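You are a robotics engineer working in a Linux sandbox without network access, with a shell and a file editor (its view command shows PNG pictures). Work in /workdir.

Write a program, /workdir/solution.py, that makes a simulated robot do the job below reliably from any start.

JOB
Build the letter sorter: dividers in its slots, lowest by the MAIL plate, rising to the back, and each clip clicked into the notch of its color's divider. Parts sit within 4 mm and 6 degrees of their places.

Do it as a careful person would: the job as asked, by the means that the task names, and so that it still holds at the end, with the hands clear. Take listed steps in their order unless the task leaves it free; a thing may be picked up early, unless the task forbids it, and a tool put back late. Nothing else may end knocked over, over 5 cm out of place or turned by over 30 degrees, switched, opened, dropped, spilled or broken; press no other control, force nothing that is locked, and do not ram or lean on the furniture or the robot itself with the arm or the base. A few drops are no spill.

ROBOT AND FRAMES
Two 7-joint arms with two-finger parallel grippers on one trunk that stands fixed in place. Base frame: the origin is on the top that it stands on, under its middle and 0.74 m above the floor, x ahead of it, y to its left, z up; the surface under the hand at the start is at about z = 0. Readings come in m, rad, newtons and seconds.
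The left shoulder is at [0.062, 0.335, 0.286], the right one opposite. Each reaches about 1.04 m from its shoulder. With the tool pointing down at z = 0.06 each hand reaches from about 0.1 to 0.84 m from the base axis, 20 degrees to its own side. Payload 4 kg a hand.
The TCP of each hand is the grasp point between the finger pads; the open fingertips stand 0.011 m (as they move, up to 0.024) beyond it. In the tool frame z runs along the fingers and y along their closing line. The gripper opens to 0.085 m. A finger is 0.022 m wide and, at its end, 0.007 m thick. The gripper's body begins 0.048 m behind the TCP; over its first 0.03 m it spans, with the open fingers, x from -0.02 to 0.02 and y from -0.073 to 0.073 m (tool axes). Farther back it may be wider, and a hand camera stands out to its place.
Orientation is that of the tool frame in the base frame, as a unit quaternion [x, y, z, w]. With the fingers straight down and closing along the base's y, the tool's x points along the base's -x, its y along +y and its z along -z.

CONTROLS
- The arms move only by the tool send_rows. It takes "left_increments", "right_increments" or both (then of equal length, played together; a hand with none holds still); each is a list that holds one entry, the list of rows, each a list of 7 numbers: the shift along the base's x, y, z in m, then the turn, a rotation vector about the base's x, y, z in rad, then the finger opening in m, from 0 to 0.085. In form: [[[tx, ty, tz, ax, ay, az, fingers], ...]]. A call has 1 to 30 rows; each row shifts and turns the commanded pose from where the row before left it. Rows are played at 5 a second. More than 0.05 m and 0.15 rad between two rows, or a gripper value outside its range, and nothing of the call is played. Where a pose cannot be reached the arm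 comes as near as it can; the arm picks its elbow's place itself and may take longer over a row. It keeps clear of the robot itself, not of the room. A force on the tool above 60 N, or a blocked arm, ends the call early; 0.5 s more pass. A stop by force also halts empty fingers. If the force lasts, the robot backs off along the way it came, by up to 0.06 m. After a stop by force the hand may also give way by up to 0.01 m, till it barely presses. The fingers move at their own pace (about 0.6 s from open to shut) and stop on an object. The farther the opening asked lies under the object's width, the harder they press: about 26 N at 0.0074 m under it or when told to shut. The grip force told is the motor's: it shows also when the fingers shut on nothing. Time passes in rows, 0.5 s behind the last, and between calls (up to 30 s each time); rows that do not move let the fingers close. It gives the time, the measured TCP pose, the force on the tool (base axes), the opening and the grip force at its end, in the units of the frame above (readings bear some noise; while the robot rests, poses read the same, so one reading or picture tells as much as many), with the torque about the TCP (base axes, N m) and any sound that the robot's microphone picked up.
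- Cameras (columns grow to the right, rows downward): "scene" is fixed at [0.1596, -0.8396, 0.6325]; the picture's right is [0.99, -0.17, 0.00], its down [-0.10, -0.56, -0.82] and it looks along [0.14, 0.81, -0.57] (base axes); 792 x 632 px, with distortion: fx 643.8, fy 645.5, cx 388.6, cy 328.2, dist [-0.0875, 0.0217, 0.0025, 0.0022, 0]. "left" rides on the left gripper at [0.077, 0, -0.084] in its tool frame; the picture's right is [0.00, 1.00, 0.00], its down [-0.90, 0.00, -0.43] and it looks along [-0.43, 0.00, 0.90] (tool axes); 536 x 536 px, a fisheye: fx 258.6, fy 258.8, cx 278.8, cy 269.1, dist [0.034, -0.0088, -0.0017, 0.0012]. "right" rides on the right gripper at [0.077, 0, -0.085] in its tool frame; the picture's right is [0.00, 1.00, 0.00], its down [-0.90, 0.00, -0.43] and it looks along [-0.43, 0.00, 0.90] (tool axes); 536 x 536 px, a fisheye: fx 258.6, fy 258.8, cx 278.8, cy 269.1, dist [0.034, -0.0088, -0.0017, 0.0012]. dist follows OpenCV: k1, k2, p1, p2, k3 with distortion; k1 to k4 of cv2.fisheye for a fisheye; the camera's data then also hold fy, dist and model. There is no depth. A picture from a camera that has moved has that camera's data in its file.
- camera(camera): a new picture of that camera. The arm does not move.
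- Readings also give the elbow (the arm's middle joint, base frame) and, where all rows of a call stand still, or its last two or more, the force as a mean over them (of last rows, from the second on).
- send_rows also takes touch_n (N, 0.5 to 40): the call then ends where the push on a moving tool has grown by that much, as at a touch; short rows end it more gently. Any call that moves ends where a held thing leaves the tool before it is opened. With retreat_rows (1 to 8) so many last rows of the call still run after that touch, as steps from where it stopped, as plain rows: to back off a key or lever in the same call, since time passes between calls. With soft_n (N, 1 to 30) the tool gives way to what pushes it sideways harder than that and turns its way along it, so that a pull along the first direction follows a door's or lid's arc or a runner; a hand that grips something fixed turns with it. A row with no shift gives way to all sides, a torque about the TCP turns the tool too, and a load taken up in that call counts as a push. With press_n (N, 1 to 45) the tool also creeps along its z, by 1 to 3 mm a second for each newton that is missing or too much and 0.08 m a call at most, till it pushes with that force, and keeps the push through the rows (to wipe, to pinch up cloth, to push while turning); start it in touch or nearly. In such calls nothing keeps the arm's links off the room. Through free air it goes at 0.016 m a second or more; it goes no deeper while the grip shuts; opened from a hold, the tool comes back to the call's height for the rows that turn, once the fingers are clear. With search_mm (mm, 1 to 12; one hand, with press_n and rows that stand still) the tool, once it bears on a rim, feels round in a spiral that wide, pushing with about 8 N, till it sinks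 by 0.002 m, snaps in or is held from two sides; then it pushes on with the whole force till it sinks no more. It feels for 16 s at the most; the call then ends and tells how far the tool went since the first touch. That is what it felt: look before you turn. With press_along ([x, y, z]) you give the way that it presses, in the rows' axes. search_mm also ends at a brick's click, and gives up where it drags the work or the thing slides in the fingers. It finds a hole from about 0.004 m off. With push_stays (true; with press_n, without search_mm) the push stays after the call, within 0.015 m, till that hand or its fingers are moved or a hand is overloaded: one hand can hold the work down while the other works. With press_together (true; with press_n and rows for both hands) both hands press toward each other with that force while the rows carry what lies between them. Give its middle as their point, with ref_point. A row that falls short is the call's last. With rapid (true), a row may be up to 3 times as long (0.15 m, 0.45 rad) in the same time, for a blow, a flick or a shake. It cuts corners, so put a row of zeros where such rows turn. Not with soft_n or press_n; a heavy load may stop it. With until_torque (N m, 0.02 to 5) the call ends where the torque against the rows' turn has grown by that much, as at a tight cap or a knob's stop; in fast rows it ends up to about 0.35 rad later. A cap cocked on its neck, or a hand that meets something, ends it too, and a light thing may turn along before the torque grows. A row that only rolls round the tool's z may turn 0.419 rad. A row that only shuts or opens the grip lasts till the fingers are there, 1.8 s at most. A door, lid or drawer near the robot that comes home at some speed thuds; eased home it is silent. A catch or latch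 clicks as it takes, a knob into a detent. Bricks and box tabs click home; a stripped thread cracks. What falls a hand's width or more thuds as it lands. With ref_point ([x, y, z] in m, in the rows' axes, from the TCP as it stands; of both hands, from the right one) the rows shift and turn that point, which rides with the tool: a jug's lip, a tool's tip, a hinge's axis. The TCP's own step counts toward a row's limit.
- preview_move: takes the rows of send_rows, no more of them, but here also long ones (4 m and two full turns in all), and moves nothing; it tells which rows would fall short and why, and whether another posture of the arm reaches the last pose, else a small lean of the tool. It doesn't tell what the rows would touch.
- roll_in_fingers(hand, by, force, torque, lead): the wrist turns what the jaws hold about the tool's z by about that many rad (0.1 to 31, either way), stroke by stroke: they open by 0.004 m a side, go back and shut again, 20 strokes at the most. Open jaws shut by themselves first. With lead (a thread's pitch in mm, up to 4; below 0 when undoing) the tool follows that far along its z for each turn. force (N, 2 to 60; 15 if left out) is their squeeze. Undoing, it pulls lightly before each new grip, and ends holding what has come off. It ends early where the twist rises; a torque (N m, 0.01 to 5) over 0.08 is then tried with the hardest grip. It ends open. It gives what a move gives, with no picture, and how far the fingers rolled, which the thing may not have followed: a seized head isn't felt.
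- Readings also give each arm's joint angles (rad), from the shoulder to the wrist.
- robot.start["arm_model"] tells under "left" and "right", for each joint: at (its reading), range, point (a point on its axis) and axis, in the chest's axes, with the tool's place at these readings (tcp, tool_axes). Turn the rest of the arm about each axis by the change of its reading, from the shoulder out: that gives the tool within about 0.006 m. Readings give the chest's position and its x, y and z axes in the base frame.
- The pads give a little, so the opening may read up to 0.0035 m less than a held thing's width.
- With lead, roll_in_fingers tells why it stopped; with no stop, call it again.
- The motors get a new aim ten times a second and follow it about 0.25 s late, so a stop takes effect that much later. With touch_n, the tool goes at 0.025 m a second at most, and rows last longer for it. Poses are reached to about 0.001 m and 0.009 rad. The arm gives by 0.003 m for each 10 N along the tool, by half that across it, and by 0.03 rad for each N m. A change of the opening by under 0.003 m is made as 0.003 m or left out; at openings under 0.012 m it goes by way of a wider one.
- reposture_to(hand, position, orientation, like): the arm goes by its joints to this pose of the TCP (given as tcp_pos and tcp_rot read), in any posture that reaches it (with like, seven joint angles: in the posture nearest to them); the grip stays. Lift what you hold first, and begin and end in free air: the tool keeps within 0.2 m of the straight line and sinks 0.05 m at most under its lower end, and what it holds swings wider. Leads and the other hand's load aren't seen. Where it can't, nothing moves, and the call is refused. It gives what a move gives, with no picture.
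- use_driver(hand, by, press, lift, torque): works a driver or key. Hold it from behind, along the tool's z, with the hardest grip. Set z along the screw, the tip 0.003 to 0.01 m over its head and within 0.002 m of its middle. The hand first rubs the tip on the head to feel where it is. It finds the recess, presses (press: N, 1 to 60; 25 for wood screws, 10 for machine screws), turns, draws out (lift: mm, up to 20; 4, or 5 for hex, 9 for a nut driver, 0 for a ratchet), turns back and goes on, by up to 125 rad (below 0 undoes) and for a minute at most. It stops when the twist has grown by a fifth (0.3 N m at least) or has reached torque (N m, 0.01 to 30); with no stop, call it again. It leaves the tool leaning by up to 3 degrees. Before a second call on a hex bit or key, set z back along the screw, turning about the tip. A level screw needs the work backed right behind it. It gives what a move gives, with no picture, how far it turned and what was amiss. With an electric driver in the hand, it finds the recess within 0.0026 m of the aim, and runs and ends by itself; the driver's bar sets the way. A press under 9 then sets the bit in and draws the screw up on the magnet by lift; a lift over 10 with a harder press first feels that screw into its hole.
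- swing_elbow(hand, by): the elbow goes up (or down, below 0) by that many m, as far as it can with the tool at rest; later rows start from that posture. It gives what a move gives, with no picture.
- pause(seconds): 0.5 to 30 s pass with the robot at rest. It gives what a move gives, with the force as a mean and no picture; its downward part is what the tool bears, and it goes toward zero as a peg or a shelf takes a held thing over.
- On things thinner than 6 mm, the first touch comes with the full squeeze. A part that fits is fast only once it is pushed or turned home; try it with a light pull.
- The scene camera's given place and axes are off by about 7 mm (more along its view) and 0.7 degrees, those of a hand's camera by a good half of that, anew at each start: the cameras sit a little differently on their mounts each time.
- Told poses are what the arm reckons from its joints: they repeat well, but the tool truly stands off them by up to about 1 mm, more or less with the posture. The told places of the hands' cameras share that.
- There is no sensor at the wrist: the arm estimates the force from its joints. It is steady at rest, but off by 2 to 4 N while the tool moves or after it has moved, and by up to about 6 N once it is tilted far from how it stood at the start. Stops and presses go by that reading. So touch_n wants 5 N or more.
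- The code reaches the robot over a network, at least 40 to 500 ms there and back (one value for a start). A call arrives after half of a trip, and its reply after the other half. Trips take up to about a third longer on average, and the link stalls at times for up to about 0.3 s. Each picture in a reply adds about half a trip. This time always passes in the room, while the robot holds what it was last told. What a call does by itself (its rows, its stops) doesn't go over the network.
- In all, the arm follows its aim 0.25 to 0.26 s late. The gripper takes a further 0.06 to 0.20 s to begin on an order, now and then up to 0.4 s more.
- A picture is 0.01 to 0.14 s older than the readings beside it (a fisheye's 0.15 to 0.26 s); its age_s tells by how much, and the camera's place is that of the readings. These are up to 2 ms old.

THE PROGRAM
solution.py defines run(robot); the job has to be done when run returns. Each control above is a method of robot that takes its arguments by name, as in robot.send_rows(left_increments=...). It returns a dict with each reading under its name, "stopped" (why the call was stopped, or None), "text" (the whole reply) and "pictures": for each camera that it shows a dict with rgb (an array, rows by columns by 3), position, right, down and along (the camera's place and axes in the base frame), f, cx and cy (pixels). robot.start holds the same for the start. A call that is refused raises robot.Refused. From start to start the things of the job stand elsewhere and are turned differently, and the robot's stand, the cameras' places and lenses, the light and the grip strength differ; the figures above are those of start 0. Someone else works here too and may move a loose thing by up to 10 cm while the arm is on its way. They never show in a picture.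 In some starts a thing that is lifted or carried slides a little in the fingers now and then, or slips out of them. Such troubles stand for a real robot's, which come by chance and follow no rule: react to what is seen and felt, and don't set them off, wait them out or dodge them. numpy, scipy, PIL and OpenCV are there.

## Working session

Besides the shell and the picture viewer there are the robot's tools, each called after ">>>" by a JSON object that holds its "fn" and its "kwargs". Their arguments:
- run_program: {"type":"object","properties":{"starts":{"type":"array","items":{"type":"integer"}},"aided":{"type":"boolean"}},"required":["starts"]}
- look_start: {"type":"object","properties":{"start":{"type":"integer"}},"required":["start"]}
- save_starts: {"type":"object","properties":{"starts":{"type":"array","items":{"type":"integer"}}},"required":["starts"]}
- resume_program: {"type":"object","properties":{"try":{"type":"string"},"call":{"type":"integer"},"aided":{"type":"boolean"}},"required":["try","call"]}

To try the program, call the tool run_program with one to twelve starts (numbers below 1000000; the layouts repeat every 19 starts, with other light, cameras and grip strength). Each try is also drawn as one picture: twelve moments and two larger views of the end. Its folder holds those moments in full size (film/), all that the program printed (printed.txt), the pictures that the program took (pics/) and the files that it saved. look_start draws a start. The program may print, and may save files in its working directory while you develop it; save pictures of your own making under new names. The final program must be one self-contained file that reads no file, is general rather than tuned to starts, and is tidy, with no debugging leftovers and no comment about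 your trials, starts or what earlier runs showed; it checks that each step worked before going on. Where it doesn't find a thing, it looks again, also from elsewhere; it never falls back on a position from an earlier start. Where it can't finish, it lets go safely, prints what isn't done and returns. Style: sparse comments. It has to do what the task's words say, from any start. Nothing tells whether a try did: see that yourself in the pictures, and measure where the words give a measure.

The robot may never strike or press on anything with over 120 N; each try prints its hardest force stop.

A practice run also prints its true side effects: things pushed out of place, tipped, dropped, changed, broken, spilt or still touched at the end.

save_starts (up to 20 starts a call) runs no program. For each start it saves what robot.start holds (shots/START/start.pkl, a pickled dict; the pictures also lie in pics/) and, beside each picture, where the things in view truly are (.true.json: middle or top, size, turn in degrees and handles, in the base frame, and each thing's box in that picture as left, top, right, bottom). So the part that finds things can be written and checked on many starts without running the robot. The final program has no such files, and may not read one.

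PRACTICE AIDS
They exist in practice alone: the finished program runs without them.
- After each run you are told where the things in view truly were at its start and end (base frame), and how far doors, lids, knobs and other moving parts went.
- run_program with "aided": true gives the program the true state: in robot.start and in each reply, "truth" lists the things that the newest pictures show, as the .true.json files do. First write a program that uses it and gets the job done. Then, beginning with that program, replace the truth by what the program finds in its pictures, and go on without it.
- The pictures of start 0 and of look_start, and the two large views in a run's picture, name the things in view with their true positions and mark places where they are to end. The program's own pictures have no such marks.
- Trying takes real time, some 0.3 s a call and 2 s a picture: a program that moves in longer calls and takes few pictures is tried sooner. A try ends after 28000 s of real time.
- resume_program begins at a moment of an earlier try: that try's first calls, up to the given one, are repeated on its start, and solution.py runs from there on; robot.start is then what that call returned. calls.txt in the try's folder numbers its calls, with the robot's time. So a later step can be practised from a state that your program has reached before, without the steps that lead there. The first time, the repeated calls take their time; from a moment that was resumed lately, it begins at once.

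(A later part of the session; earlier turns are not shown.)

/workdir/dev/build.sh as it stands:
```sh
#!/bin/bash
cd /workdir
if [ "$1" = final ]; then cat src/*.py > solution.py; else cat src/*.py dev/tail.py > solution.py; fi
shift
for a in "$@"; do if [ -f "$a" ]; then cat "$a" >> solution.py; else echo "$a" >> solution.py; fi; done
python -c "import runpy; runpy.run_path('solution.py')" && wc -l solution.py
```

```bash
cd /workdir && cat src/7_job.py; cat dev/tail.py; cat dev/sv.py; cat dev/rep.py; cat dev/brief.sh
```

```text
# ---------------------------------------------------------------- the job

SURVEY_EYES = {"right": ((0.45, -0.42), (0.25, -0.42), (0.3, -0.25), (0.45, -0.14), (0.19, -0.1)),
               "left": ((0.45, 0.42), (0.27, 0.38), (0.45, 0.16), (0.2, 0.1))}
SURVEY_DETOURS = ((0, 0), (0.02, 0.04), (-0.02, -0.04), (0.04, -0.03), (-0.03, 0.03))
CALIBRATION_EYES = (((0, -0.08), 90), ((-0.07, 0), 0), ((0.02, 0.11), 270), ((0.07, 0), 180))
SIDE_EYES = ((0.04, 0.2, 0.19), (0.1, 0.21, 0.2), (0.05, 0.26, 0.22), (0.14, 0.26, 0.24))
BASE_EYES = ((-0.08, 0.02, 0), (0.08, 0.02, 0), (0, 0.06, 0), (0, -0.02, 0))
SIDESTEPS = (0, 0, 0.001, -0.001, 0.002, -0.002)
ROUNDS, PATIENCE = 30, 10


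class Cell:
    """The robot, what it knows of the desk, and the steps of the job."""

    def __init__(self, robot):
        self.robot, self.reply = robot, robot.start
        self.hands = [Hand("right", self), Hand("left", self)]
        self.base, self.front, self.clutter = Base(shift(0, 0, 0)), None, None
        self.heights, self.dividers, self.clips, self.clicked = {}, {}, {}, set()
        self.setbacks, self.random = 0, np.random.default_rng(0)

    def parts(self):
        return [part for part in (self.base, *self.dividers.values(), *self.clips.values()) if part]

    def part_gaps(self, points, but=()):
        return box_gaps([part.box() for part in self.parts() if part not in but], points)

    def gaps(self, points, doubt=0.0):
        """How far points are from all that no hand holds; clutter counts as nearer by `doubt`."""
        gaps = self.part_gaps(points, [part for hand in self.hands if hand.held for part in hand.held.family()])
        return np.minimum(gaps, self.clutter.gaps(points) - doubt) if self.clutter else gaps

    def undone(self):
        """What the last survey and the steps since have left to do."""
        seated = [divider.color for divider in self.base.carried]
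        return ([f"the {color} divider is not in its slot" for color in COLORS if color not in seated]
                + [f"the {color} clip is not clicked on" for color in COLORS if color not in self.clicked])

    # ------------------------------------------------------------ looking

    def overview(self, hand, eyes, detour):
        views = []
        for x, y in np.add(eyes, SURVEY_DETOURS[detour % len(SURVEY_DETOURS)]):
            patch = [(across, y + along, 0.03) for across in (0.16, 0.28, 0.4) for along in (-0.2, -0.07, 0.07, 0.2)]
            if hand.aim((x, y, 0.35), patch):
                views.append(hand.picture())
        hand.park()
        return views

    def survey(self, detour):
        """Look over the desk, check what is built and find the parts that are still loose."""
        base, views = self.base, []
        self.hands[1].park()
        for hand, side in zip(self.hands, (-1, 1)):
            over_sorter = [base.pose[:2, 3] + (-0.01, 0.07 * side)] if self.heights else []
            views += self.overview(hand, [*SURVEY_EYES[hand.name], *over_sorter], detour)
        if self.front is None:
            self.calibrate(views)
        find_sorter(views, base, self.front)
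        if self.heights:
            overhead = sorted(views, key=lambda view: np.linalg.norm((view.eye - base.pose[:3, 3])[:2]))[:2]
            self.check_dividers(overhead)
            self.check_clips(overhead)
        else:
            self.dividers = {divider.color: divider for divider in identify_dividers(views, [base])}
            self.heights = {color: divider.height for color, divider in self.dividers.items()}
        for color, height in self.heights.items():
            self.dividers[color] = self.dividers.get(color) or find_divider(views, color, height, self.parts())
        for color in COLORS:
            self.clips[color] = self.clips.get(color) or find_clip(views, color, self.parts())
        self.clutter = Clutter(views, self.parts())

    def shows_seated(self, views, part, carrier, known):
        """Whether the views show a part in its seat; less is asked of one that was felt to go there."""
        part.put(part.seat(carrier))
        share = fit(views, [part], self.base.family(), {part: leeway(0.3, 0.2) if known else leeway(2, 2)}, 6)[0]
        return bool(share > TRACE if known else share > LIKELY and part.is_home(carrier))

    def check_dividers(self, views):
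        base = self.base
        fit(views, base.family(), base.family(), {view: leeway(1, 0.15) for view in views}, 4)
        known = {divider.color: divider for divider in base.carried}
        for color in sorted(self.heights, key=lambda color: color not in known):
            divider = known.get(color) or Divider(color, self.heights[color], base.pose)
            seated = self.shows_seated(views, divider, base, color in known)
            base.carried = [other for other in base.carried if other is not divider] + [divider] * seated
        self.dividers = {divider.color: divider for divider in base.carried}

    def check_clips(self, views):
        self.clips = {}
        for divider in self.base.carried:
            clip = Clip(divider.color, divider.pose)
            divider.carried = [clip] * self.shows_seated(views, clip, divider, clip.color in self.clicked)
            self.clips.update({clip.color: clip for clip in divider.carried})
        self.clicked &= set(self.clips)

    def calibrate(self, survey_views):
        """Find how each camera really sits on its hand, and which side of the base bears the MAIL plate."""
        base, votes = self.base, 0
        find_sorter(survey_views, base, -X, 0.1)
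        slots = carry(base.pose, [(x, y, BASE_SIZE[2]) for x in (-0.06, 0, 0.06) for y in SLOT_PLACES])
        for hand in self.hands:
            views = [hand.picture() for eye, spin in CALIBRATION_EYES
                     if hand.aim(carry(base.pose, (*eye, 0.245)), slots, heading(base.pose) + spin + np.r_[-30, 0, 30])]
            hand.park()
            hand.correction = np.eye(4)
            free = {base: leeway((10, 10, 0.2), (0, 0, 5)), hand: leeway(5, 0.5)}
            base.put(level(base.pose, 0))
            fit(views, [base], [], free, 16)
            share = fit(views, [base], [], free | {view: leeway(0.3, 0.05) for view in views}, 4, ["slot"])[0]
            if len(views) < 2 or share < 0.7:
                raise Trouble("the base could not be measured")
            votes += sum(plate_vote(view, base.pose) - plate_vote(view, base.pose @ turn(Z, 180)) for view in views)
        if abs(votes) < 0.2:
            raise Trouble("the MAIL plate is not to be seen")
        self.front = -np.sign(votes) * base.pose[:3, 1]

    def locate(self, hand, part, least):
        """Refine a loose part's pose from the hand's view."""
        view = hand.picture()
        if fit([view], [part], self.parts(), {part: part.play()}, 14)[0] < least:
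            raise Trouble(f"the {part.name} is not where it was")
        return view

    def locate_sorter(self, views):
        """Match the sorter to the working hand's view, which comes first; other views may give a little."""
        free = {self.base: leeway((8, 8, 0.7), (0, 0, 3))} | {view: leeway(1, 0.15) for view in views[1:]}
        members = [self.base, *self.base.carried]
        for divider in self.base.carried:
            divider.put(divider.seat(self.base))
        fit(views, members, self.parts(), free, 12)
        free.update({divider: leeway((0.5, 0.5, 0.1), (0.5, 0, 0.3)) for divider in self.base.carried})
        if np.mean(fit(views, members, self.parts(), free, 5)) < FOUND:
            raise Trouble("the sorter is not where it was")

    def locate_held(self, hand, views, slide):
        """Find how the part sits in the fingers, where it may have slid or swung.

        Where it lies flat between the pads, what it seems to do across them is an error of the camera."""
        part, tool, correction = hand.held, views[0].tool, hand.correction
        free = {part: hand.play(slide)} | ({} if hand.grasp.by_ear else {hand: leeway(0, (0.4, 0, 0.4))})
        grip, results = shift(0, 0, 0.012), []
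        for down, swing in ((0, 0), (slide, 0), (0, 10), (0, -10), (slide, 22), (slide, -22), (2 * slide, 0), (0, 40),
                            (0, -40)):
            part.put(tool @ grip @ shift(0, 0, down / 1000) @ turn(Y, swing) @ inverse(grip) @ hand.hold)
            hand.correction = correction
            results.append((fit(views, [part], self.parts(), free, 14)[0], inverse(tool) @ part.pose, hand.correction))
            if results[-1][0] > SURE:
                break
        share, *found = max(results, key=lambda result: result[0])
        hand.hold, hand.correction = found if share > FOUND else (hand.hold, correction)
        part.put(tool @ hand.hold)
        if share <= FOUND:
            raise Trouble(f"the {part.name} is not to be seen in the fingers")

    def measure_up(self, hand, views, slide):
        self.locate_sorter(views)
        self.locate_held(hand, views, slide)
        self.locate_sorter(views)

    def watch(self, hand, part):
        """Bring the free hand to where it sees a held part and the slot below it, if there is such a place."""
        base = self.base.pose
        mirror = np.sign([base[1, 0] * hand.arm.points[0, 1], base[0, 1], 1])
        points = np.vstack([part.corners(), carry(base, [(x, 0, BASE_SIZE[2]) for x in (-0.07, 0.07)])])
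        return any(hand.aim(carry(base, mirror * eye), points) for eye in SIDE_EYES)

    # ------------------------------------------------------------ handling

    def reach_for(self, part, plans):
        """Bring a hand above the part by the first plan that works out."""
        for plan in plans[:6]:
            plan.hand.set_opening(plan.opening)
            if plan.hand.other.park() and plan.hand.travel(plan.hover):
                self.locate(plan.hand, part, FOUND)
                if plan.hand.can_follow(
                        [part.pose @ plan.grasp.pose @ shift(0, 0, -back) for back in (STANDOFF, 0)]):
                    return plan
        raise Trouble(f"no hand can reach the {part.name}")

    def pick(self, part, plans):
        plan = self.reach_for(part, plans)
        hand, grasp = plan.hand, plan.grasp
        before = grasp.pose @ shift(0, 0, -STANDOFF)
        hand.approach(part.pose @ before)
        view = self.locate(hand, part, FOUND)
        if isinstance(part, Clip) and closed_side([view], part, self.parts()) < -0.1:
            raise Trouble(f"the {part.name} is the other way round")
        hand.settle(part.pose @ before)
        if grasp.by_ear:
            hand.ground_fingertips(part.pose @ grasp.pose, grasp.span)
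        else:
            hand.approach(part.pose @ grasp.pose)
            hand.settle(part.pose @ grasp.pose)
        hand.grip(part, grasp)
        if grasp.by_ear:
            hand.lift(2 * CARRY_HEIGHT)
            self.locate_held(hand, [hand.picture()], 0)
        return plan

    def set_down(self, hand, goal):
        """Put the held part on the desk, or back where it came from, with the tool at the goal."""
        hand.ferry([goal], 0.035)
        hand.approach(shift(0, 0, 0.035) @ goal)
        hand.settle(shift(0, 0, 0.035) @ goal)
        hand.feel_down(0.045)
        hand.release()
        hand.rise()

    def lay_down(self, plan):
        part = plan.hand.held
        self.set_down(plan.hand, plan.goal @ inverse(plan.hand.hold))
        part.put(plan.goal)

    def fetch(self, part, carrier):
        """Take a part so that it can go to its seat, after laying it handier where that is needed."""
        for moves in range(6):
            plan = self.pick(part, Planner(self, part).plans_for_seat(carrier, 2.2 * (1 + moves)))
            if plan.goal[2, 3] > BASE_SIZE[2]:
                return plan.hand
            self.lay_down(plan)
        raise Trouble(f"the {part.name} does not come upright")

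    def over_seat(self, hand, carrier, aside, height):
        """The tool pose that puts the held part over its seat."""
        hand.held.put(hand.pose @ hand.hold)
        return shift(aside * self.base.pose[:3, 1] + height * Z) @ hand.held.seat(carrier) @ inverse(hand.hold)

    def insert(self, hand, divider):
        """Seat the held divider; it is measured from beside its slot, unless a taller one stands there."""
        beside = 0.022 * all(other.height < divider.height for other in self.base.carried)
        goals = shift(beside * self.base.pose[:3, 1]) @ divider.seats(self.base) @ inverse(hand.hold)
        hand.ferry(goals, TONGUE_HEIGHT + 0.02)
        if hand.grasp.by_ear:
            self.locate_held(hand, [hand.picture()], 0)
        hand.approach(self.over_seat(hand, self.base, beside, TONGUE_HEIGHT + 0.02))
        watchers = [hand, hand.other] if self.watch(hand.other, divider) else [hand]
        for aside in SIDESTEPS:
            views = [watcher.picture() for watcher in watchers]
            self.measure_up(hand, views, 10)
            hand.approach(self.over_seat(hand, self.base, aside, TONGUE_HEIGHT + 0.006))
            hand.settle(self.over_seat(hand, self.base, aside, TONGUE_HEIGHT + 0.0025),
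                        carry(hand.hold, (0, 0, -divider.height)))
            sunk = hand.feel_down(TONGUE_HEIGHT + 0.008)
            if sunk < TONGUE_HEIGHT - 0.001 and not hand.grasp.by_ear:
                sunk += hand.search(8)
            if sunk > TONGUE_HEIGHT - 0.001 and self.is_in_slot(hand, views):
                break
            hand.lift(sunk + 0.006)
            hand.approach(self.over_seat(hand, self.base, beside, TONGUE_HEIGHT + 0.02))
        else:
            raise Trouble(f"the {divider.name} does not go into its slot")
        hand.release()
        hand.other.park()
        hand.rise()
        divider.put(divider.seat(self.base))
        self.base.carried.append(divider)

    def is_in_slot(self, hand, last_views):
        views, divider = [view.hand.picture() for view in last_views], hand.held
        for view, last in zip(views, last_views):
            view.offset = last.offset
        share = fit(views, [divider], self.parts(), {divider: hand.play(5)}, 14)[0]
        tongue = carry(inverse(self.base.pose) @ divider.pose, [(x, 0, -divider.height) for x in (-0.06, 0.06)])
        return share > FOUND and tongue[:, 2].max() < BASE_SIZE[2] - TONGUE_HEIGHT + 0.005

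    def free_clip(self, clip):
        """Lift out a divider next to a clip that has fallen between them, till the other hand has taken the clip."""
        base = self.base
        neighbors = sorted(base.carried, key=lambda other: abs((inverse(other.pose) @ clip.pose)[1, 3]))[:2]
        divider = min(neighbors, key=lambda other: min(
            (plan.cost for plan in Planner(self, clip, other.family()).shifting_plans(5)), default=np.inf))
        plans = Planner(self, divider).plans(FACE_GRASPS, divider.pose[None])
        base.carried.remove(divider)
        holder = self.pick(divider, plans).hand
        holder.rise()
        holder.park()
        views = self.overview(holder.other, carry(base.pose, BASE_EYES)[:, :2], self.setbacks)
< truncated lines 282-343 >
...       raise Trouble(f"the {color} {kind} is not to be seen")
        return part

    def seat_divider(self, divider):
        self.insert(self.fetch(divider, self.base), divider)

    def mount_clip(self, clip, divider):
        on_base = np.abs(carry(inverse(self.base.pose), clip.pose[:3, 3]) / BASE_SIZE)[:2].max() < 0.5
        if clip in divider.carried:
            self.push_home(clip)
        elif on_base and not Planner(self, clip).plans_for_seat(divider, 0):
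            self.free_clip(clip)
            self.mount_clip(self.clips[clip.color], divider)
        else:
            self.click_on(self.fetch(clip, divider), clip, divider)

    def work(self):
        """Do what the last survey leaves to do; the clips wait till a survey shows all dividers in place."""
        loose = [color for color in self.heights if self.dividers[color] not in self.base.carried]
        for color in loose:
            self.seat_divider(self.seen("divider", color))
            self.setbacks = 0
        for color in () if loose else self.heights:
            if color not in self.clicked:
                self.mount_clip(self.seen("clip", color), self.dividers[color])
                self.setbacks = 0


def run(robot):
    cell = Cell(robot)
    for detour in range(ROUNDS):
        try:
            cell.survey(detour)
            if not cell.undone():
                print("The letter sorter is built.")
                return
            cell.work()
        except Trouble as trouble:
            print(f"Looking again: {trouble}.")
            cell.setbacks += 1
        cell.back_off()
        if cell.setbacks > PATIENCE:
            break
    print("Not done: " + ("; ".join(cell.undone()) or "the last check") + ".")


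# ---- development logging
import pickle, time, traceback, os
np.set_printoptions(precision=2, suppress=True, linewidth=200)
LOG = []
import builtins
TRACE_FILE = open('trace.txt', 'w') if os.path.basename(os.getcwd()) != 'workdir' else None
def print(*a):
    if a and isinstance(a[0], str) and a[0][:1].isalpha(): builtins.print(*a)
    builtins.print(*a, file=TRACE_FILE, flush=True)
def six(p): return np.r_[p[:3,3]*1000,np.degrees(Rotation.from_matrix(p[:3,:3]).as_rotvec())]
_vi = View.__init__
def _view_init(self, picture, hand):
    _vi(self, picture, hand); self.n = len(LOG)
    LOG.append(dict(pic={k: v for k, v in picture.items() if k != 'rgb'}, hand=hand.name, reply={k: v for k, v in hand.cell.reply.items() if k not in ('pictures','text','truth')}, corr=hand.correction.copy(), mounts=list(hand.mounts)))
View.__init__ = _view_init
FITS = []
def state(p): return (type(p).__name__, getattr(p,'color',None), getattr(p,'height',None), p.pose.copy(), [c.name for c in p.carried])
_fit = fit
QUIET = [0]
def fit(views, parts, scene, free, reach=10, paints=None):
    before = [p.pose.copy() for p in parts]
    rec = dict(views=[v.n for v in views], parts=[state(p) for p in parts], scene=[state(p) for p in scene], corr={v.hand.name: v.hand.correction.copy() for v in views})
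    r = _fit(views, parts, scene, free, reach, paints)
    if not QUIET[0]:
        rec['after'] = [state(p) for p in parts]; rec['offsets']=[v.offset.copy() for v in views]; FITS.append(rec)
        print('      fit#%d' % (len(FITS)-1), [v.n for v in views], '; '.join('%s %.2f %s' % (p.name, s, np.round(six(inverse(b) @ p.pose),1).tolist()) for p, s, b in zip(parts, r, before)))
    return r
def wrap(cls, name, quiet=False, show=None):
    f = getattr(cls, name)
    def g(self, *a, **k):
        cell = self if isinstance(self, Cell) else self.cell
        t0, c0 = cell.reply['t'], time.process_time()
        if show is None: print('%6.0f %s %s' % (t0, name, ' '.join(getattr(x, 'name', '') for x in a if hasattr(x, 'name'))))
        QUIET[0] += quiet
        try: r = f(self, *a, **k)
        finally: QUIET[0] -= quiet
        if show: show(self, a, r, time.process_time() - c0)
        return r
    setattr(cls, name, g)
def show_calibrate(c, a, r, cpu): print('%6.0f calibrated views..%d' % (c.reply['t'], len(LOG)-1), [np.round(six(h.correction),2).tolist() for h in c.hands], c.front)
wrap(Cell, 'calibrate', False, show_calibrate)
def show_survey(c, a, r, cpu):
    print('%6.0f surveyed cpu %.0f views..%d' % (c.reply['t'], cpu, len(LOG)-1), 'corr', [np.round(six(h.correction),1).tolist() for h in c.hands])
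    for p in c.parts(): print('       ', p.name, getattr(p,'height',''), np.round(p.pose[:3,3]*1000,1), 'yaw %.1f' % heading(p.pose), 'up', p.pose[2,:3], [x.name for x in p.carried])
def show_plans(s, a, r, cpu):
    print('       plans %d cpu %.1f' % (len(r), cpu), [(round(float(p.cost),2), p.hand.name, np.round(six(p.grasp.pose)[:3]).tolist(), round(float(np.degrees(np.arccos(np.clip(-(s.part.pose@p.grasp.pose)[2,2],-1,1))))), np.round(p.goal[:3,3],2).tolist()) for p in r[:1]])
def off_seat(h):
    if not h.held: return ''
    p=h.held; c=h.cell; carrier=c.base if isinstance(p,Divider) else next((d for d in c.base.carried if d.color==p.color),None)
    if carrier is None: return ''
    pose=h.pose@h.hold; seat=max(p.seats(carrier),key=lambda s:s[:3,0]@pose[:3,0])
    if distance(pose,seat)>0.04: return ''
    low=(0,0,-p.height) if isinstance(p,Divider) else (0,0,-0.0125)
    return 'off '+str(np.round((carry(pose,low)-carry(seat,low))@c.base.pose[:3,:3]*1000,1).tolist())
def show_feel(h, a, r, cpu): print('       feel %.1f of %.1f' % (r*1000, a[0]*1000), off_seat(h), 'snap' if h.snapped else '')
def show_search(h, a, r, cpu): print('       search %.1f' % (r*1000), off_seat(h), 'snap' if h.snapped else '', (h.cell.reply['stopped'] or '')[30:150])
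def show_in(c, a, r, cpu): print('       in slot', r)
def show_held(c, a, r, cpu): print('       held', np.round(six(a[0].hold),1).tolist(), 'corr', np.round(six(a[0].correction),2).tolist())
wrap(Hand,'search',False,show_search); wrap(Cell,'is_in_slot',False,show_in); wrap(Cell,'locate_held',False,show_held)
_cg = Hand.check_grip
def check_grip(self):
    if self.held and self.width < self.grasp.span - 0.003:
        print('       SLIP at %.1f' % self.cell.reply['t'], self.held.name, 'tcp', np.round(self.pose[:3,3]*1000), 'from', np.round(self.origin[:3,3]*1000), self.cell.reply['stopped'], [l for l in self.cell.reply['text'].split('\n') if 'heard' in l])
    _cg(self)
Hand.check_grip = check_grip
def show_settle(h, a, r, cpu): print('       settle', np.round(six(inverse(a[0]) @ h.pose),1).tolist())
def show_look(h, a, r, cpu):
    if not r: print('       no look', h.name, np.round(a[0],2))
def show_press(h, a, r, cpu): print('       press', h.snapped, off_seat(h), h.reading('wrist_force'))
def show_grip(h, a, r, cpu): print('       grip', h.name, h.width, h.reading('gripper_force'), h.reading('wrist_force'))
def show_travel(h, a, r, cpu):
    if not r: print('       no travel', h.name, np.round(h.q,2), np.round(a[0],2))
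def show_reposture(h, a, r, cpu):
    if not r: print('       refused', h.name, np.round(a[0],2))
    elif np.abs(h.q-a[0]).max()>0.15: print('       other posture', h.name, np.round(a[0],2), h.q)
def show_reach(h, a, r, cpu):
    if not r: print('       cannot reach')
for n in ('seat_divider','mount_clip','click_on','push_home','set_down','back_off','free_clip','insert'): wrap(Cell, n)
wrap(Cell, 'survey', True, show_survey)
wrap(Planner, 'plans', False, show_plans)
for n, s in dict(feel_down=show_feel, settle=show_settle, aim=show_look, press=show_press, grip=show_grip, travel=show_travel, reposture=show_reposture, can_follow=show_reach, has_room_along=lambda h, a, r, cpu: print('       low way', r, 'z', np.round(np.percentile(a[0][:, 2, 3], [0, 50, 100])*1000), 'n', len(a[0]))).items(): wrap(Hand, n, False, s)
_run = run
def run(robot):
    _rp = robot.reposture_to
    def reposture_to(**k):
        try: return _rp(**k)
        except robot.Refused as e: print('       why:', str(e)[:260]); raise
    robot.reposture_to = reposture_to
    try: _run(robot)
    except Exception:
        print(traceback.format_exc()); raise
    finally:
        pickle.dump(dict(start={k: v for k, v in robot.start.items() if k != 'text'}, views=LOG, fits=FITS), open('log.pkl', 'wb'))
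        print('cpu', time.process_time())
exec(open('rep.py').read())
import re,time
def surveys(run):
    """(views, base pose, seated colors, clicked colors) per logged survey"""
    tr=open(f'/workdir/runs/{run}/trace.txt').read().split('\n'); seated,clicked=[],[]; cur=None; out=[]; first=True; prev=0; busy=False
    for i,l in enumerate(tr):
        m=re.search(r'(seat_divider|click_on \w+|push_home) (\w+)',l)
        if m: cur=m.group(2)
        if 'free_clip' in l: break
        if 'in slot True' in l and cur not in seated: seated.append(cur)
        if 'press True' in l and cur not in clicked: clicked.append(cur)
        m=re.search(r'surveyed cpu \d+ views\.\.(\d+)',l)
        if m:
            n=int(m.group(1)); b=re.search(r'base\s+\[([^\]]*)\] yaw (\S+)',tr[i+1]); p=np.array(b.group(1).split(),float)/1000
            rng=range(0,9) if n<18 else range(n-8,n+1)
            out.append((rng,n,shift(p)@turn(Z,float(b.group(2))),list(seated),list(clicked)))
    return out
def setup(L,rng,n,pose,seated,clicked):
    c=L.cell; V=[L.view(k) for k in rng]; V=[v for v in V if abs(v.told[2,3]-0.35)<0.02]
    for h in c.hands: h.correction=[v for v in L.D['views'][:n+1] if v['hand']==h.name][-1]['corr'].copy()
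    if n<18:
        for h in c.hands: h.correction=next(v for v in L.D['views'][n+1:] if v['hand']==h.name)['corr'].copy()
    c.base=base=Base(pose); c.front=-base.pose[:3,1]; c.heights=dict(zip(COLORS,DIVIDER_HEIGHTS)); c.dividers={}; c.clips={}; c.clicked=set(clicked)
    for col in seated:
        d=Divider(col,c.heights[col],np.eye(4)); d.put(d.seat(base)); base.carried.append(d); c.dividers[col]=d
        if col in clicked:
            k=Clip(col,np.eye(4)); k.put(k.seat(d)); d.carried=[k]; c.clips[col]=k
    return c,V
RUNS=[os.path.basename(p) for p in sorted(glob.glob('/workdir/runs/0[12]*')) if os.path.exists(p+'/trace.txt') and os.path.exists(p+'/log.pkl') and os.path.basename(p)[:3] in ('017','018','019','022')]
if __name__=='__main__':
  R=[]
  for run in RUNS:
    S=surveys(run)[:7]
    if not S: continue
    L=Log(run)
    for s in S:
        c,V=setup(L,*s); base=c.base
        near=sorted(V,key=lambda v:np.linalg.norm((v.eye-carry(base.pose,(0,-0.04,0)))[:2]))[:2]
        for col in COLORS:
            d=c.dividers.get(col) or Divider(col,c.heights[col],np.eye(4))
            todo=[(d,base,col in s[3],leeway((0.5,1,0.1),(0.3,0,0.3)))]
            if col in s[3]: todo.append((c.clips.get(col) or Clip(col,np.eye(4)),d,col in s[4],leeway((1,1,2),(1,1,1))))
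            for p,car,there,lw in todo:
                r=[]
                for W in (near,near[:1],near[1:]):
                    p.put(p.seat(car)); r.append(fit(W,[p],base.family(),{p:lw},4)[0])
                p.put(p.seat(car))
                R.append((run,s[1],p.name,there,*r))
        L.cache.clear()
    print(run,len(S),flush=True)
  pickle.dump(R,open('/workdir/tmp/shares.pkl','wb'))
exec(open('/workdir/dev/off.py').read())
class Log:
    def __init__(s, run):
        s.dir = run if os.path.isdir(run) else glob.glob('/workdir/runs/%s' % run)[0]
        s.D = D = pickle.load(open(s.dir + '/log.pkl', 'rb'))
        s.robot = FakeRobot(); s.robot.start = D['start']
        s.cell = Cell(s.robot); s.H = {h.name: h for h in s.cell.hands}; s.cache = {}
        s.files = [f for f in sorted(glob.glob(s.dir + '/pics/*.png'), key=lambda f: int(os.path.basename(f).split('_')[0])) if not os.path.basename(f).startswith('000')]
    def view(s, n, corr=True):
        v = s.D['views'][n]; h = s.H[v['hand']]
        s.cell.reply = v['reply']; h.mounts = list(v['mounts'])
        if corr: h.correction = v['corr'].copy()
        if n not in s.cache:
            pic = dict(v['pic'])
            if 'rgb' not in pic: pic['rgb'] = cv2.imread(s.files[v.get('k', n)])[..., ::-1]
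            s.cache[n] = View(pic, h); s.cache[n].n = n
        return s.cache[n]
    def make(s, states):
        out = []
        for kind, color, height, pose, carried in states:
            p = Base(pose.copy()) if kind == 'Base' else Divider(color, height, pose.copy()) if kind == 'Divider' else Clip(color, pose.copy())
            p.names = carried; out.append(p)
        by = {p.name: p for p in out}
        for p in out:
            for n in p.names:
                if n in by: p.carried.append(by[n])
        return by
    def fit(s, k, after=True):
        F = s.D['fits'][k]; V = [s.view(n) for n in F['views']]
        for v, o in zip(V, F['offsets']): v.offset = o.copy() if after else np.eye(4); v.hand.correction = F['corr'][v.hand.name].copy()
        names = [p for p in s.make(F['parts'])]
        allst = {n: st for n, st in zip(s.make(F['scene']), F['scene'])}
        allst.update(zip(names, F['after'] if after else F['parts']))
        by = s.make(list(allst.values()))
        return V, [by[n] for n in names], list(by.values())
    def show(s, ks, out, zoom=3, size=600, cols=3):
        ims = []
        for k in ks:
            V, P, S = s.fit(k)
            for v in V:
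                im = np.ascontiguousarray(draw(v, P, S, zoom, size)); cv2.putText(im, 'fit %d view %d' % (k, v.n), (5, 20), 0, 0.6, (255, 0, 0), 2); ims.append(im)
        save(ims, out, cols)
def save(ims, out, cols=3):
    h, w = max(i.shape[0] for i in ims), max(i.shape[1] for i in ims)
    ims = [np.pad(i, ((0, h - i.shape[0]), (0, w - i.shape[1]), (0, 0))) for i in ims]
    ims += [np.zeros_like(ims[0])] * (-len(ims) % cols)
    cv2.imwrite('/workdir/tmp/' + out, np.vstack([np.hstack(ims[i:i + cols]) for i in range(0, len(ims), cols)])[..., ::-1])
def surveyed(L, first, last, k):
    """cell with the scene of fit k and a survey made of views first..last"""
    c=L.cell; V0,P,S=L.fit(k); by={p.name:p for p in S}
    c.base=by['base']; c.front=-c.base.pose[:3,1]; c.dividers={d.color:d for d in sorted([p for p in S if isinstance(p,Divider)],key=lambda d:d.height)}; c.heights={k:d.height for k,d in c.dividers.items()}
    c.clips={p.color:p for p in S if isinstance(p,Clip)}
    V=[L.view(n) for n in range(first,last+1)]
    for h in c.hands: h.correction=L.D['views'][-1 if L.D['views'][-1]['hand']==h.name else max(i for i,v in enumerate(L.D['views']) if v['hand']==h.name)]['corr'].copy()
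    return c,V
def clutter_image(c):
    C=c.clutter; im=np.zeros((*C.heights.shape,3),np.uint8)
    im[...,0]=np.clip(C.heights*1700,0,255); im[...,1]=np.clip(C.bare*4000,0,200); im[...,2]=(C.heights>0)*90
    im=cv2.resize(im,None,fx=3,fy=3,interpolation=cv2.INTER_NEAREST)
    for p in c.parts():
        cv2.polylines(im,[cv2.convexHull(((p.corners()[:,:2]-Grid.LOW)/0.005*3+1)[:,::-1].astype(np.int32))],True,(255,255,255),1)
    return np.ascontiguousarray(im[::-1,::-1])
#!/bin/bash
# brief trace of a run
grep -v "fit#\|settle\|other posture" /workdir/runs/$1/trace.txt | cut -c1-${2:-170}
```

```bash
cd /workdir && sed -n 275,345p src/7_job.py; dev/build.sh dev; cat dev/off.py
```

```text
            (plan.cost for plan in Planner(self, clip, other.family()).shifting_plans(5)), default=np.inf))
        plans = Planner(self, divider).plans(FACE_GRASPS, divider.pose[None])
        base.carried.remove(divider)
        holder = self.pick(divider, plans).hand
        holder.rise()
        holder.park()
        views = self.overview(holder.other, carry(base.pose, BASE_EYES)[:, :2], self.setbacks)
        self.clips[clip.color] = None
        self.clips[clip.color] = found = find_clip(views, clip.color, self.parts())
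        if not found:
            raise Trouble(f"the {clip.name} is not to be seen")
        self.lay_down(self.pick(found, Planner(self, found).shifting_plans(16)))
        self.insert(holder, divider)

    def click_on(self, hand, clip, divider):
        sleeve = NOTCH_DEPTH + CHANNEL_DEPTH
        hand.ferry(clip.seats(divider) @ inverse(hand.hold), sleeve + 0.01)
        hand.snapped = False
        for aside in SIDESTEPS:
            hand.approach(self.over_seat(hand, divider, 0, sleeve + 0.01))
            self.measure_up(hand, [hand.picture()], 4)
            hand.settle(self.over_seat(hand, divider, aside, sleeve + 0.002))
            if hand.feel_down(sleeve + 0.003) > CHANNEL_DEPTH:
                break
            hand.lift(0.008)
        else:
            raise Trouble(f"the {clip.name} does not go onto its divider")
        hand.press((17, 23))
        if not hand.snapped:
            hand.search(23)
        hand.press([30])
        hand.release()
        hand.rise()
        if not hand.snapped:
            raise Trouble(f"the {clip.name} did not click")
        clip.put(clip.seat(divider))
        divider.carried = [clip]
        self.clicked.add(clip.color)

    def push_home(self, clip):
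        """Push with shut fingers on a clip that sits in its notch but was not heard to click."""
        plan = self.reach_for(clip, Planner(self, clip).plans(PUSHES, clip.pose[None], spares=[0.0]))
        hand, goal = plan.hand, level(clip.pose, clip.pose[2, 3] + 0.006) @ plan.grasp.pose
        hand.approach(goal)
        hand.settle(goal)
        hand.snapped = False
        touched = hand.feel_down(0.014) < 0.011
        if touched:
            hand.press((18, 27, 36))
        hand.rise()
        if not touched:
            raise Trouble(f"the {clip.name} is not to be felt")
        self.clicked.add(clip.color)

    def back_off(self):
        """Put down what is held and bring both hands clear."""
        for hand in sorted(self.hands, key=lambda hand: hand.held is not None):
            try:
                hand.rise()
                if hand.held:
                    self.set_down(hand, hand.origin)
                hand.park()
            except Trouble as trouble:
                print(f"While backing off: {trouble}.")

    def seen(self, kind, color):
        part = (self.dividers if kind == "divider" else self.clips)[color]
        if not part:
            raise Trouble(f"the {color} {kind} is not to be seen")
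        return part

1878 solution.py
import glob, pickle, sys, os, json
from cam import tile, grid
for f in sorted(glob.glob('/workdir/src/[1-8]_*.py')): exec(compile(open(f).read(),f,'exec'))
np.set_printoptions(precision=2,suppress=True,linewidth=200)
class FakeRobot:
    class Refused(Exception): pass
class FakeCell:
    def __init__(s,start):
        s.robot=FakeRobot(); s.robot.start=start; s.reply=start; s.hands=[Hand('right',s),Hand('left',s)]
def load_survey(f):
    D=pickle.load(open(f,'rb')); st=dict(D['start'],pictures=D['startpics'])
    c=FakeCell(st); H={h.name:h for h in c.hands}; V=[]
    for v in D['views']:
        c.reply=v['reply']; w=View(v['pic'],H[v['hand']]); w.tag=v['tag']; V.append(w)
    T={t['name']:t for v in D['views'] for t in v['reply'].get('truth',[])}
    T.update({t['name']:t for t in D['truth']})
    return c,V,T
SURVEYS=sorted(glob.glob('/workdir/runs/00[67]*/data.pkl'))
def u8(v): return np.clip(v.rgb*200,0,255).astype(np.uint8)
def draw(view,parts,scene,zoom=3,size=None,paints=None):
    os_=[Outline(view,p,scene,paints) for p in parts]; os_=[o for o in os_ if len(o.local)]
    im=cv2.resize(u8(view),None,fx=zoom,fy=zoom,interpolation=cv2.INTER_CUBIC)
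    pts=[]
    for o in os_:
        o.measure(3)
        uv=(view.project(o.points)+0.5)*zoom-0.5; pts.append(uv)
        for p,f,m in zip(uv,o.found,o.miss):
            cv2.circle(im,(int(p[0]*16),int(p[1]*16)),14,(0,255,255) if f and abs(m)<1.5 else (255,0,255),-1,cv2.LINE_AA,4)
    if size:
        c=np.vstack(pts).mean(0).astype(int) if pts else np.array(im.shape[:2])//2
        im=np.pad(im,((size,size),(size,size),(0,0)))[c[1]+size//2:c[1]+size+size//2,c[0]+size//2:c[0]+size+size//2]
    return im
def six(p): return np.r_[p[:3,3]*1000,np.degrees(Rotation.from_matrix(p[:3,:3]).as_rotvec())]
def true_base(T):
    b=T['letter sorter base']; return shift(b['centre'][0],b['centre'][1],0)@turn(Z,b['yaw'])
def DEBUG(*a): pass
def calibrate(c,V,T):
    for h in c.hands:
        base=Base(true_base(T)); W=[v for v in V if v.tag=='calib' and v.hand is h]
        fit(W,[base],[],{base:leeway((10,10,0),(0,0,5)),h:leeway(4,0.4)},14)
    return base
def err(part,t):
    c=part.box()[0][:3,3]; return 'd',(c-t['centre'])*1000,'%.1f'%((heading(part.pose)-t['yaw']+90)%180-90)
```

>>> {"fn": "run_program", "kwargs": {"starts": [30,31]}}

```text
start 30: the program ran to its end; ended at 1156 s after 561 calls; force stops 0; side effects: none; picture: runs/023_start30/film.png
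truly, at the start (base frame, m): red striped divider middle [0.162, -0.039, 0.038], turned -87.0 degrees; yellow striped divider middle [0.156, 0.444, 0.046], turned -88.0 degrees; green striped divider middle [0.215, 0.447, 0.054], turned -88.0 degrees; blue striped divider middle [0.222, -0.036, 0.062], turned -87.0 degrees; red label clip middle [0.287, -0.024, 0.007], turned -26.0 degrees; yellow label clip middle [0.175, -0.325, 0.007], turned 59.0 degrees; green label clip middle [0.226, -0.16, 0.007], turned -129.0 degrees; blue label clip middle [0.277, -0.15, 0.013], turned -108.0 degrees; teal marker cap middle [0.397, -0.228, 0.117], turned -164.0 degrees; button of the rear black pen middle [0.417, -0.234, 0.121], slid to -0.0 (shut 0.0, open 0.006); green highlighter cap middle [0.361, -0.245, 0.107], turned -163.0 degrees; button of the front black pen middle [0.352, -0.279, 0.127], slid to -0.0 (shut 0.0, open 0.006); button of the blue pen middle [0.423, -0.274, 0.121], slid to -0.0 (shut 0.0, open 0.006); bank notice envelope middle [0.491, -0.008, 0.02], turned 179.0 degrees; button of the side black pen middle [0.397, -0.297, 0.12], slid to -0.0 (shut 0.0, open 0.006); black pen middle [0.369, -0.254, 0.063], turned 170.0 degrees
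truly, at the end (base frame, m): red striped divider middle [0.175, 0.19, 0.042], turned -90.0 degrees; yellow striped divider middle [0.204, 0.189, 0.05], turned 90.0 degrees; green striped divider middle [0.231, 0.189, 0.058], turned -90.0 degrees; blue striped divider middle [0.259, 0.189, 0.066], turned -90.0 degrees; red label clip middle [0.175, 0.19, 0.069], turned 90.0 degrees; yellow label clip middle [0.204, 0.189, 0.085], turned 90.0 degrees; green label clip middle [0.231, 0.189, 0.101], turned 90.0 degrees; blue label clip middle [0.259, 0.189, 0.117], turned -90.0 degrees; rose quartz stone middle [0.348, 0.607, 0.063], turned -85.0 degrees; note sheet middle [0.33, 0.437, 0.0], its own corners [[0.281, 0.513, 0.0], [0.241, 0.421, 0.0], [0.378, 0.361, 0.0], [0.419, 0.453, 0.0]], 100% lying open; near louvred closet door middle [0.545, 0.829, 0.281], turned to -0.0 degrees (shut 0.0, open 75.0); paper shredder middle [0.185, -0.9, 0.173], turned -90.0 degrees; shredder switch middle [0.11, -0.883, 0.352], slid to 0.0 (shut 0.0, open 0.036); phone bill envelope middle [0.559, 0.296, 0.017], turned -3.0 degrees; labelled envelope middle [0.467, 0.627, 0.001], turned -99.0 degrees; rent notice envelope middle [0.557, 0.284, 0.015], turned 0.0 degrees
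truly, parts that move: button of the rear black pen slides from 0 (shut) to 6 (open) mm: -0 at the start, -0 to -0 on the way, -0 at the end; button of the front black pen slides from 0 (shut) to 6 (open) mm: -0 at the start, -0 to -0 on the way, -0 at the end; button of the blue pen slides from 0 (shut) to 6 (open) mm: -0 at the start, -0 to -0 on the way, -0 at the end; button of the side black pen slides from 0 (shut) to 6 (open) mm: -0 at the start, -0 to -0 on the way, -0 at the end; near louvred closet door turns from 0 (shut) to 75 (open) degrees: -0 at the start, -0 to -0 on the way, -0 at the end; shredder switch slides from 0 (shut) to 36 (open) mm: 0 at the start, 0 to 0 on the way, 0 at the end
Looking again: the right hand met something on its way.
The letter sorter is built.
cpu 108.256729466

start 31: the program ran to its end; ended at 972 s after 474 calls; force stops 0; side effects: none; picture: runs/023_start31/film.png
truly, at the start (base frame, m): red striped divider middle [0.258, -0.086, 0.038], turned -95.0 degrees; yellow striped divider middle [0.211, 0.383, 0.046], turned -90.0 degrees; green striped divider middle [0.271, 0.382, 0.054], turned -90.0 degrees; blue striped divider middle [0.317, -0.091, 0.062], turned -95.0 degrees; red label clip middle [0.324, -0.279, 0.007], turned 120.0 degrees; yellow label clip middle [0.275, -0.293, 0.013], turned -95.0 degrees; green label clip middle [0.212, -0.353, 0.007], turned 162.0 degrees; blue label clip middle [0.267, -0.22, 0.013], turned -86.0 degrees; button of the blue pen middle [0.473, -0.324, 0.121], slid to -0.0 (shut 0.0, open 0.006); button of the rear black pen middle [0.467, -0.284, 0.121], slid to -0.0 (shut 0.0, open 0.006); button of the side black pen middle [0.447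, -0.347, 0.12], slid to -0.0 (shut 0.0, open 0.006); teal marker cap middle [0.447, -0.278, 0.117], turned -164.0 degrees; button of the front black pen middle [0.402, -0.329, 0.127], slid to -0.0 (shut 0.0, open 0.006); green highlighter cap middle [0.411, -0.295, 0.107], turned -163.0 degrees; black pen middle [0.447, -0.314, 0.06], turned 144.0 degrees; blue pen middle [0.437, -0.322, 0.061], turned 152.0 degrees
truly, at the end (base frame, m): red striped divider middle [0.221, 0.146, 0.042], turned -90.0 degrees; yellow striped divider middle [0.249, 0.146, 0.05], turned -90.0 degrees; green striped divider middle [0.277, 0.146, 0.058], turned -91.0 degrees; blue striped divider middle [0.305, 0.145, 0.066], turned -90.0 degrees; red label clip middle [0.221, 0.146, 0.069], turned -90.0 degrees; yellow label clip middle [0.249, 0.146, 0.085], turned -90.0 degrees; green label clip middle [0.277, 0.146, 0.101], turned 90.0 degrees; blue label clip middle [0.305, 0.145, 0.117], turned -90.0 degrees; rose quartz stone middle [0.399, 0.557, 0.063], turned -85.0 degrees; near louvred closet door middle [0.595, 0.779, 0.281], turned to -0.0 degrees (shut 0.0, open 75.0); note sheet middle [0.38, 0.387, 0.0], its own corners [[0.331, 0.463, 0.0], [0.291, 0.371, 0.0], [0.428, 0.311, 0.0], [0.469, 0.402, 0.0]], 100% lying open; navy box lid middle [0.326, 0.616, 0.019], turned -92.0 degrees; dried starfish middle [0.334, 0.644, 0.043], turned -42.0 degrees; button of the side black pen middle [0.447, -0.347, 0.12], slid to -0.0 (shut 0.0, open 0.006); labelled envelope middle [0.517, 0.577, 0.001], turned -99.0 degrees; button of the front black pen middle [0.402, -0.329, 0.127], slid to -0.0 (shut 0.0, open 0.006)
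truly, parts that move: button of the blue pen slides from 0 (shut) to 6 (open) mm: -0 at the start, -0 to -0 on the way, -0 at the end; button of the rear black pen slides from 0 (shut) to 6 (open) mm: -0 at the start, -0 to -0 on the way, -0 at the end; button of the side black pen slides from 0 (shut) to 6 (open) mm: -0 at the start, -0 to -0 on the way, -0 at the end; button of the front black pen slides from 0 (shut) to 6 (open) mm: -0 at the start, -0 to -0 on the way, -0 at the end; near louvred closet door turns from 0 (shut) to 75 (open) degrees: -0 at the start, -0 to -0 on the way, -0 at the end
The letter sorter is built.
cpu 90.693194056
```

```bash
cd /workdir; dev/brief.sh 023_start30 200
```

```text
   149 calibrated views..16 [[0.73, -3.21, -2.02, -0.13, 0.18, -0.04], [1.74, -3.08, 12.96, 0.1, -0.04, 0.32]] [-1.  0. -0.]
   149 surveyed cpu 38 views..16 corr [[0.7, -3.2, -2.0, -0.1, 0.2, -0.0], [1.7, -3.1, 13.0, 0.1, -0.0, 0.3]]
        base  [211.9 190.    0.9] yaw -89.9 up [ 0. -0.  1.] []
        red divider 0.065 [161.6 -38.3  71.2] yaw 92.6 up [0. 0. 1.] []
        yellow divider 0.081 [156.7 444.9  87.4] yaw 92.3 up [-0.  0.  1.] []
        green divider 0.097 [216.3 447.4 103.8] yaw 92.3 up [-0.  0.  1.] []
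        blue divider 0.113 [221.7 -35.5 118.5] yaw 92.7 up [0. 0. 1.] []
        red clip  [286.3 -23.8   7.2] yaw 153.5 up [-0. -1. -0.] []
        yellow clip  [ 175.8 -324.6    7. ] yaw 58.9 up [ 0.  1. -0.] []
        green clip  [ 226.  -160.2    7.2] yaw 51.0 up [ 0. -1. -0.] []
        blue clip  [ 276.9 -149.5   12.3] yaw 72.6 up [-0.  0.  1.] []
   149 seat_divider red divider
       plans 76 cpu 0.6 [(0.75, 'right', [0.0, 0.0, 3.0], 0, [0.17, 0.19, 0.07])]
       grip right 0.004 38.9 [-1.1, 2.3, 2.4]
   204 insert right red divider
       low way True z [132. 148. 193.] n 23
       no look left [0.41 0.23 0.19]
       held [-0.0, 0.0, 2.4, 180.0, -0.0, -0.0] corr [-0.13, -3.21, -2.02, -0.13, 0.37, 0.03]
       feel 17.3 of 23.0 off [0.1, -0.2, -0.7] 
       in slot True
   234 seat_divider yellow divider
       plans 6 cpu 0.5 [(1.97, 'left', [39.0, 0.0, -5.0], 12, [0.2, 0.19, 0.09])]
       grip left 0.004 38.9 [0.5, -1.0, 0.1]
   266 insert left yellow divider
       low way True z [141. 182. 211.] n 35
       no look right [0.41 0.15 0.19]
       held [-27.3, 0.0, -5.5, 180.0, -0.0, -1.3] corr [0.54, -3.08, 12.95, 0.11, 0.28, 0.19]
       feel 16.9 of 23.0 off [0.2, -0.5, 0.6] 
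       in slot True
   313 seat_divider green divider
       plans 74 cpu 1.0 [(0.88, 'right', [-10.0, 0.0, -7.0], 24, [0.23, 0.19, 0.11])]
       grip right 0.004 39.1 [-2.1, 3.8, 0.8]
   340 insert right green divider
       low way True z [145. 197. 204.] n 32
       no look left [0.41 0.23 0.19]
       held [9.9, 0.0, -1.5, 176.0, -0.0, 37.8] corr [-0.13, -3.21, -2.02, -0.13, 0.38, 0.01]
       feel 5.5 of 23.0 off [0.5, -0.6, 11.5] 
       search 12.4 off [1.4, 4.6, -0.8]  
       in slot True
   390 seat_divider blue divider
       plans 317 cpu 1.7 [(0.24, 'right', [0.0, 0.0, -5.0], 0, [0.26, 0.19, 0.12])]
       grip right 0.004 39.1 [-1.5, 2.8, 1.4]
   411 insert right blue divider
       low way True z [164. 236. 249.] n 24
       no look left [0.41 0.23 0.19]
       no look left [0.42 0.29 0.2 ]
       held [-0.2, -0.0, -3.8, -180.0, 0.0, 0.4] corr [-0.17, -3.21, -2.02, -0.13, 0.37, 0.18]
       feel 18.4 of 23.0 off [-0.6, -0.8, -0.6] 
       in slot True
   443 back_off 
   524 surveyed cpu 14 views..51 corr [[-0.2, -3.2, -2.0, -0.1, 0.4, 0.2], [0.5, -3.1, 13.0, 0.1, 0.3, 0.2]]
        base  [217.7 189.6   0.7] yaw -89.8 up [-0.  0.  1.] ['red divider', 'yellow divider', 'green divider', 'blue divider']
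        red divider 0.065 [175.3 189.3  74.6] yaw 90.2 up [ 0. -0.  1.] []
        yellow divider 0.081 [203.1 189.3  90.7] yaw -89.8 up [-0.  0.  1.] []
        green divider 0.097 [231.4 189.3 106.8] yaw 90.2 up [ 0. -0.  1.] []
        blue divider 0.113 [259.2 189.4 122.9] yaw 90.2 up [ 0. -0.  1.] []
        red clip  [287.1 -23.7   6.6] yaw 153.6 up [ 0. -1.  0.] []
        yellow clip  [ 175.8 -324.9    6.8] yaw 59.4 up [-0.  1. -0.] []
        green clip  [ 226.2 -160.3    6.6] yaw 51.6 up [ 0. -1. -0.] []
        blue clip  [ 277.1 -149.8   12.1] yaw 72.8 up [-0. -0.  1.] []
   524 mount_clip red clip red divider
       plans 4 cpu 0.7 [(2.06, 'left', [0.0, -20.0, 14.0], 38, [0.5, -0.01, 0.01])]
       grip left 0.04 43.0 [-1.4, -0.4, 0.5]
   564 set_down left
       low way True z [67. 74. 77.] n 41
       feel 7.5 of 45.0  
       plans 18 cpu 0.2 [(0.2, 'right', [0.0, 0.0, 23.0], 0, [0.18, 0.19, 0.07])]
Looking again: the right hand met something on its way.
   608 back_off 
   711 surveyed cpu 18 views..66 corr [[-0.2, -3.2, -2.0, -0.1, 0.4, 0.2], [0.5, -3.1, 13.0, 0.1, 0.3, 0.2]]
        base  [217.5 189.6   0.7] yaw -89.8 up [-0.  0.  1.] ['red divider', 'yellow divider', 'green divider', 'blue divider']
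        red divider 0.065 [175.1 189.4  74.5] yaw 90.1 up [ 0. -0.  1.] []
        yellow divider 0.081 [203.2 189.5  90.6] yaw -89.8 up [-0.  0.  1.] []
        green divider 0.097 [231.2 189.5 106.7] yaw 90.2 up [ 0. -0.  1.] []
        blue divider 0.113 [259.1 189.7 122.8] yaw 90.2 up [ 0. -0.  1.] []
        red clip  [503.2 -13.9  40.3] yaw 151.2 up [-0.   -0.06  1.  ] []
        yellow clip  [ 175.4 -324.4    6.4] yaw 59.4 up [ 0.  1. -0.] []
        green clip  [ 226.3 -160.2    7.1] yaw 51.5 up [ 0. -1.  0.] []
        blue clip  [ 277.  -149.7   12.1] yaw 73.3 up [-0.  0.  1.] []
   711 mount_clip red clip red divider
       plans 18 cpu 0.1 [(0.2, 'right', [0.0, 0.0, 23.0], 3, [0.18, 0.19, 0.07])]
       grip right 0.0137 42.5 [-1.2, 2.2, 0.9]
   751 click_on right red clip red divider
       low way True z [ 76. 104. 177.] n 34
       held [0.2, 0.0, 22.6, -0.0, -179.2, 0.0] corr [-0.56, -3.21, -2.02, -0.13, 0.46, 0.2]
       feel 20.4 of 21.0 off [-0.5, -0.8, -0.1] 
       press True off [-0.3, -0.4, -1.8] [-2.1, -4.5, 22.8]
       press True off [-0.3, -0.4, -1.8] [-2.1, -4.5, 22.8]
   775 mount_clip yellow clip yellow divider
       plans 4 cpu 0.5 [(1.26, 'right', [0.0, 20.0, 14.0], 38, [0.27, -0.24, 0.01])]
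       grip right 0.04 43.2 [-1.3, 1.5, 0.5]
   797 set_down right
       low way True z [ 67.  99. 136.] n 56
       feel 36.0 of 45.0  snap
       plans 2 cpu 0.1 [(1.31, 'left', [-4.0, 0.0, 23.0], 10, [0.2, 0.19, 0.09])]
       grip left 0.0137 42.5 [-1.1, -1.8, 0.1]
   856 click_on left yellow clip yellow divider
       low way True z [ 76.  87. 162.] n 38
       held [1.6, 0.0, 25.8, -0.0, -170.1, 0.0] corr [0.44, -3.08, 12.95, 0.11, 0.3, 0.2]
       feel 16.5 of 21.0 off [0.1, 0.1, 3.2] 
       press True off [-0.6, 0.2, -1.1] [-3.4, 0.6, 21.3]
       press True off [-0.6, 0.2, -1.1] [-3.4, 0.6, 21.3]
   882 mount_clip green clip green divider
       plans 0 cpu 0.1 []
       plans 22 cpu 1.0 [(2.55, 'left', [0.0, -20.0, 0.0], 0, [0.27, -0.28, 0.01])]
       grip left 0.0248 42.5 [-0.7, -1.6, 1.3]
   906 set_down left
       low way True z [68. 68. 93.] n 22
       feel 36.7 of 45.0  snap
       plans 2 cpu 0.3 [(1.06, 'left', [0.0, -20.0, 14.0], 38, [0.27, -0.24, 0.01])]
       grip left 0.04 42.7 [1.0, -1.8, -0.9]
   949 set_down left
       low way True z [ 68.  77. 113.] n 37
       feel 33.5 of 45.0  snap
       plans 3 cpu 0.1 [(1.05, 'left', [4.0, 0.0, 23.0], 10, [0.23, 0.19, 0.1])]
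       grip left 0.0137 42.4 [-0.2, -0.6, -0.7]
   998 click_on left green clip green divider
       low way True z [ 75.  86. 171.] n 38
       held [-0.4, 0.0, 23.4, 179.4, -0.0, -14.3] corr [0.48, -3.08, 12.95, 0.11, 0.29, 0.2]
       feel 17.8 of 21.0 off [0.3, -0.2, 2.4] 
       press True off [-0.7, -0.5, -1.5] [0.2, 3.0, 6.8]
       press True off [-0.7, -0.5, -1.5] [0.2, 3.0, 6.8]
  1022 mount_clip blue clip blue divider
       plans 16 cpu 0.2 [(0.56, 'left', [0.0, 0.0, 23.0], 0, [0.26, 0.19, 0.12])]
       grip left 0.0137 42.8 [-1.1, 0.3, -0.1]
  1051 click_on left blue clip blue divider
       low way True z [ 77. 112. 177.] n 31
       held [-0.8, 0.0, 23.1, 180.0, 0.0, -1.4] corr [0.6, -3.08, 12.95, 0.11, 0.27, 0.17]
       feel 16.5 of 21.0 off [0.1, -0.2, 3.3] 
       press True off [0.2, 0.3, -0.5] [-2.6, 3.8, 16.4]
       press True off [0.2, 0.3, -0.5] [-2.6, 3.8, 16.4]
  1073 back_off 
  1156 surveyed cpu 9 views..95 corr [[-0.6, -3.2, -2.0, -0.1, 0.5, 0.2], [0.6, -3.1, 13.0, 0.1, 0.3, 0.2]]
        base  [217.7 188.8   0.3] yaw -89.9 up [-0.  0.  1.] ['red divider', 'yellow divider', 'green divider', 'blue divider']
        red divider 0.065 [175.4 188.6  74.2] yaw 90.1 up [ 0. -0.  1.] ['red clip']
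        yellow divider 0.081 [203.6 188.6  90.3] yaw -89.9 up [-0.  0.  1.] ['yellow clip']
        green divider 0.097 [231.2 188.6 106.4] yaw 90.1 up [ 0. -0.  1.] ['green clip']
        blue divider 0.113 [259.5 188.7 122.4] yaw 90.2 up [ 0. -0.  1.] ['blue clip']
        red clip  [175.7 188.7  68.7] yaw 90.1 up [ 0. -0.  1.] []
        yellow clip  [203.6 188.6  84.8] yaw -89.9 up [-0.  0.  1.] []
        green clip  [231.1 188.7 100.9] yaw 90.1 up [ 0. -0.  1.] []
        blue clip  [259.4 188.7 116.9] yaw 90.2 up [ 0. -0.  1.] []
The letter sorter is built.
cpu 108.256729466
```

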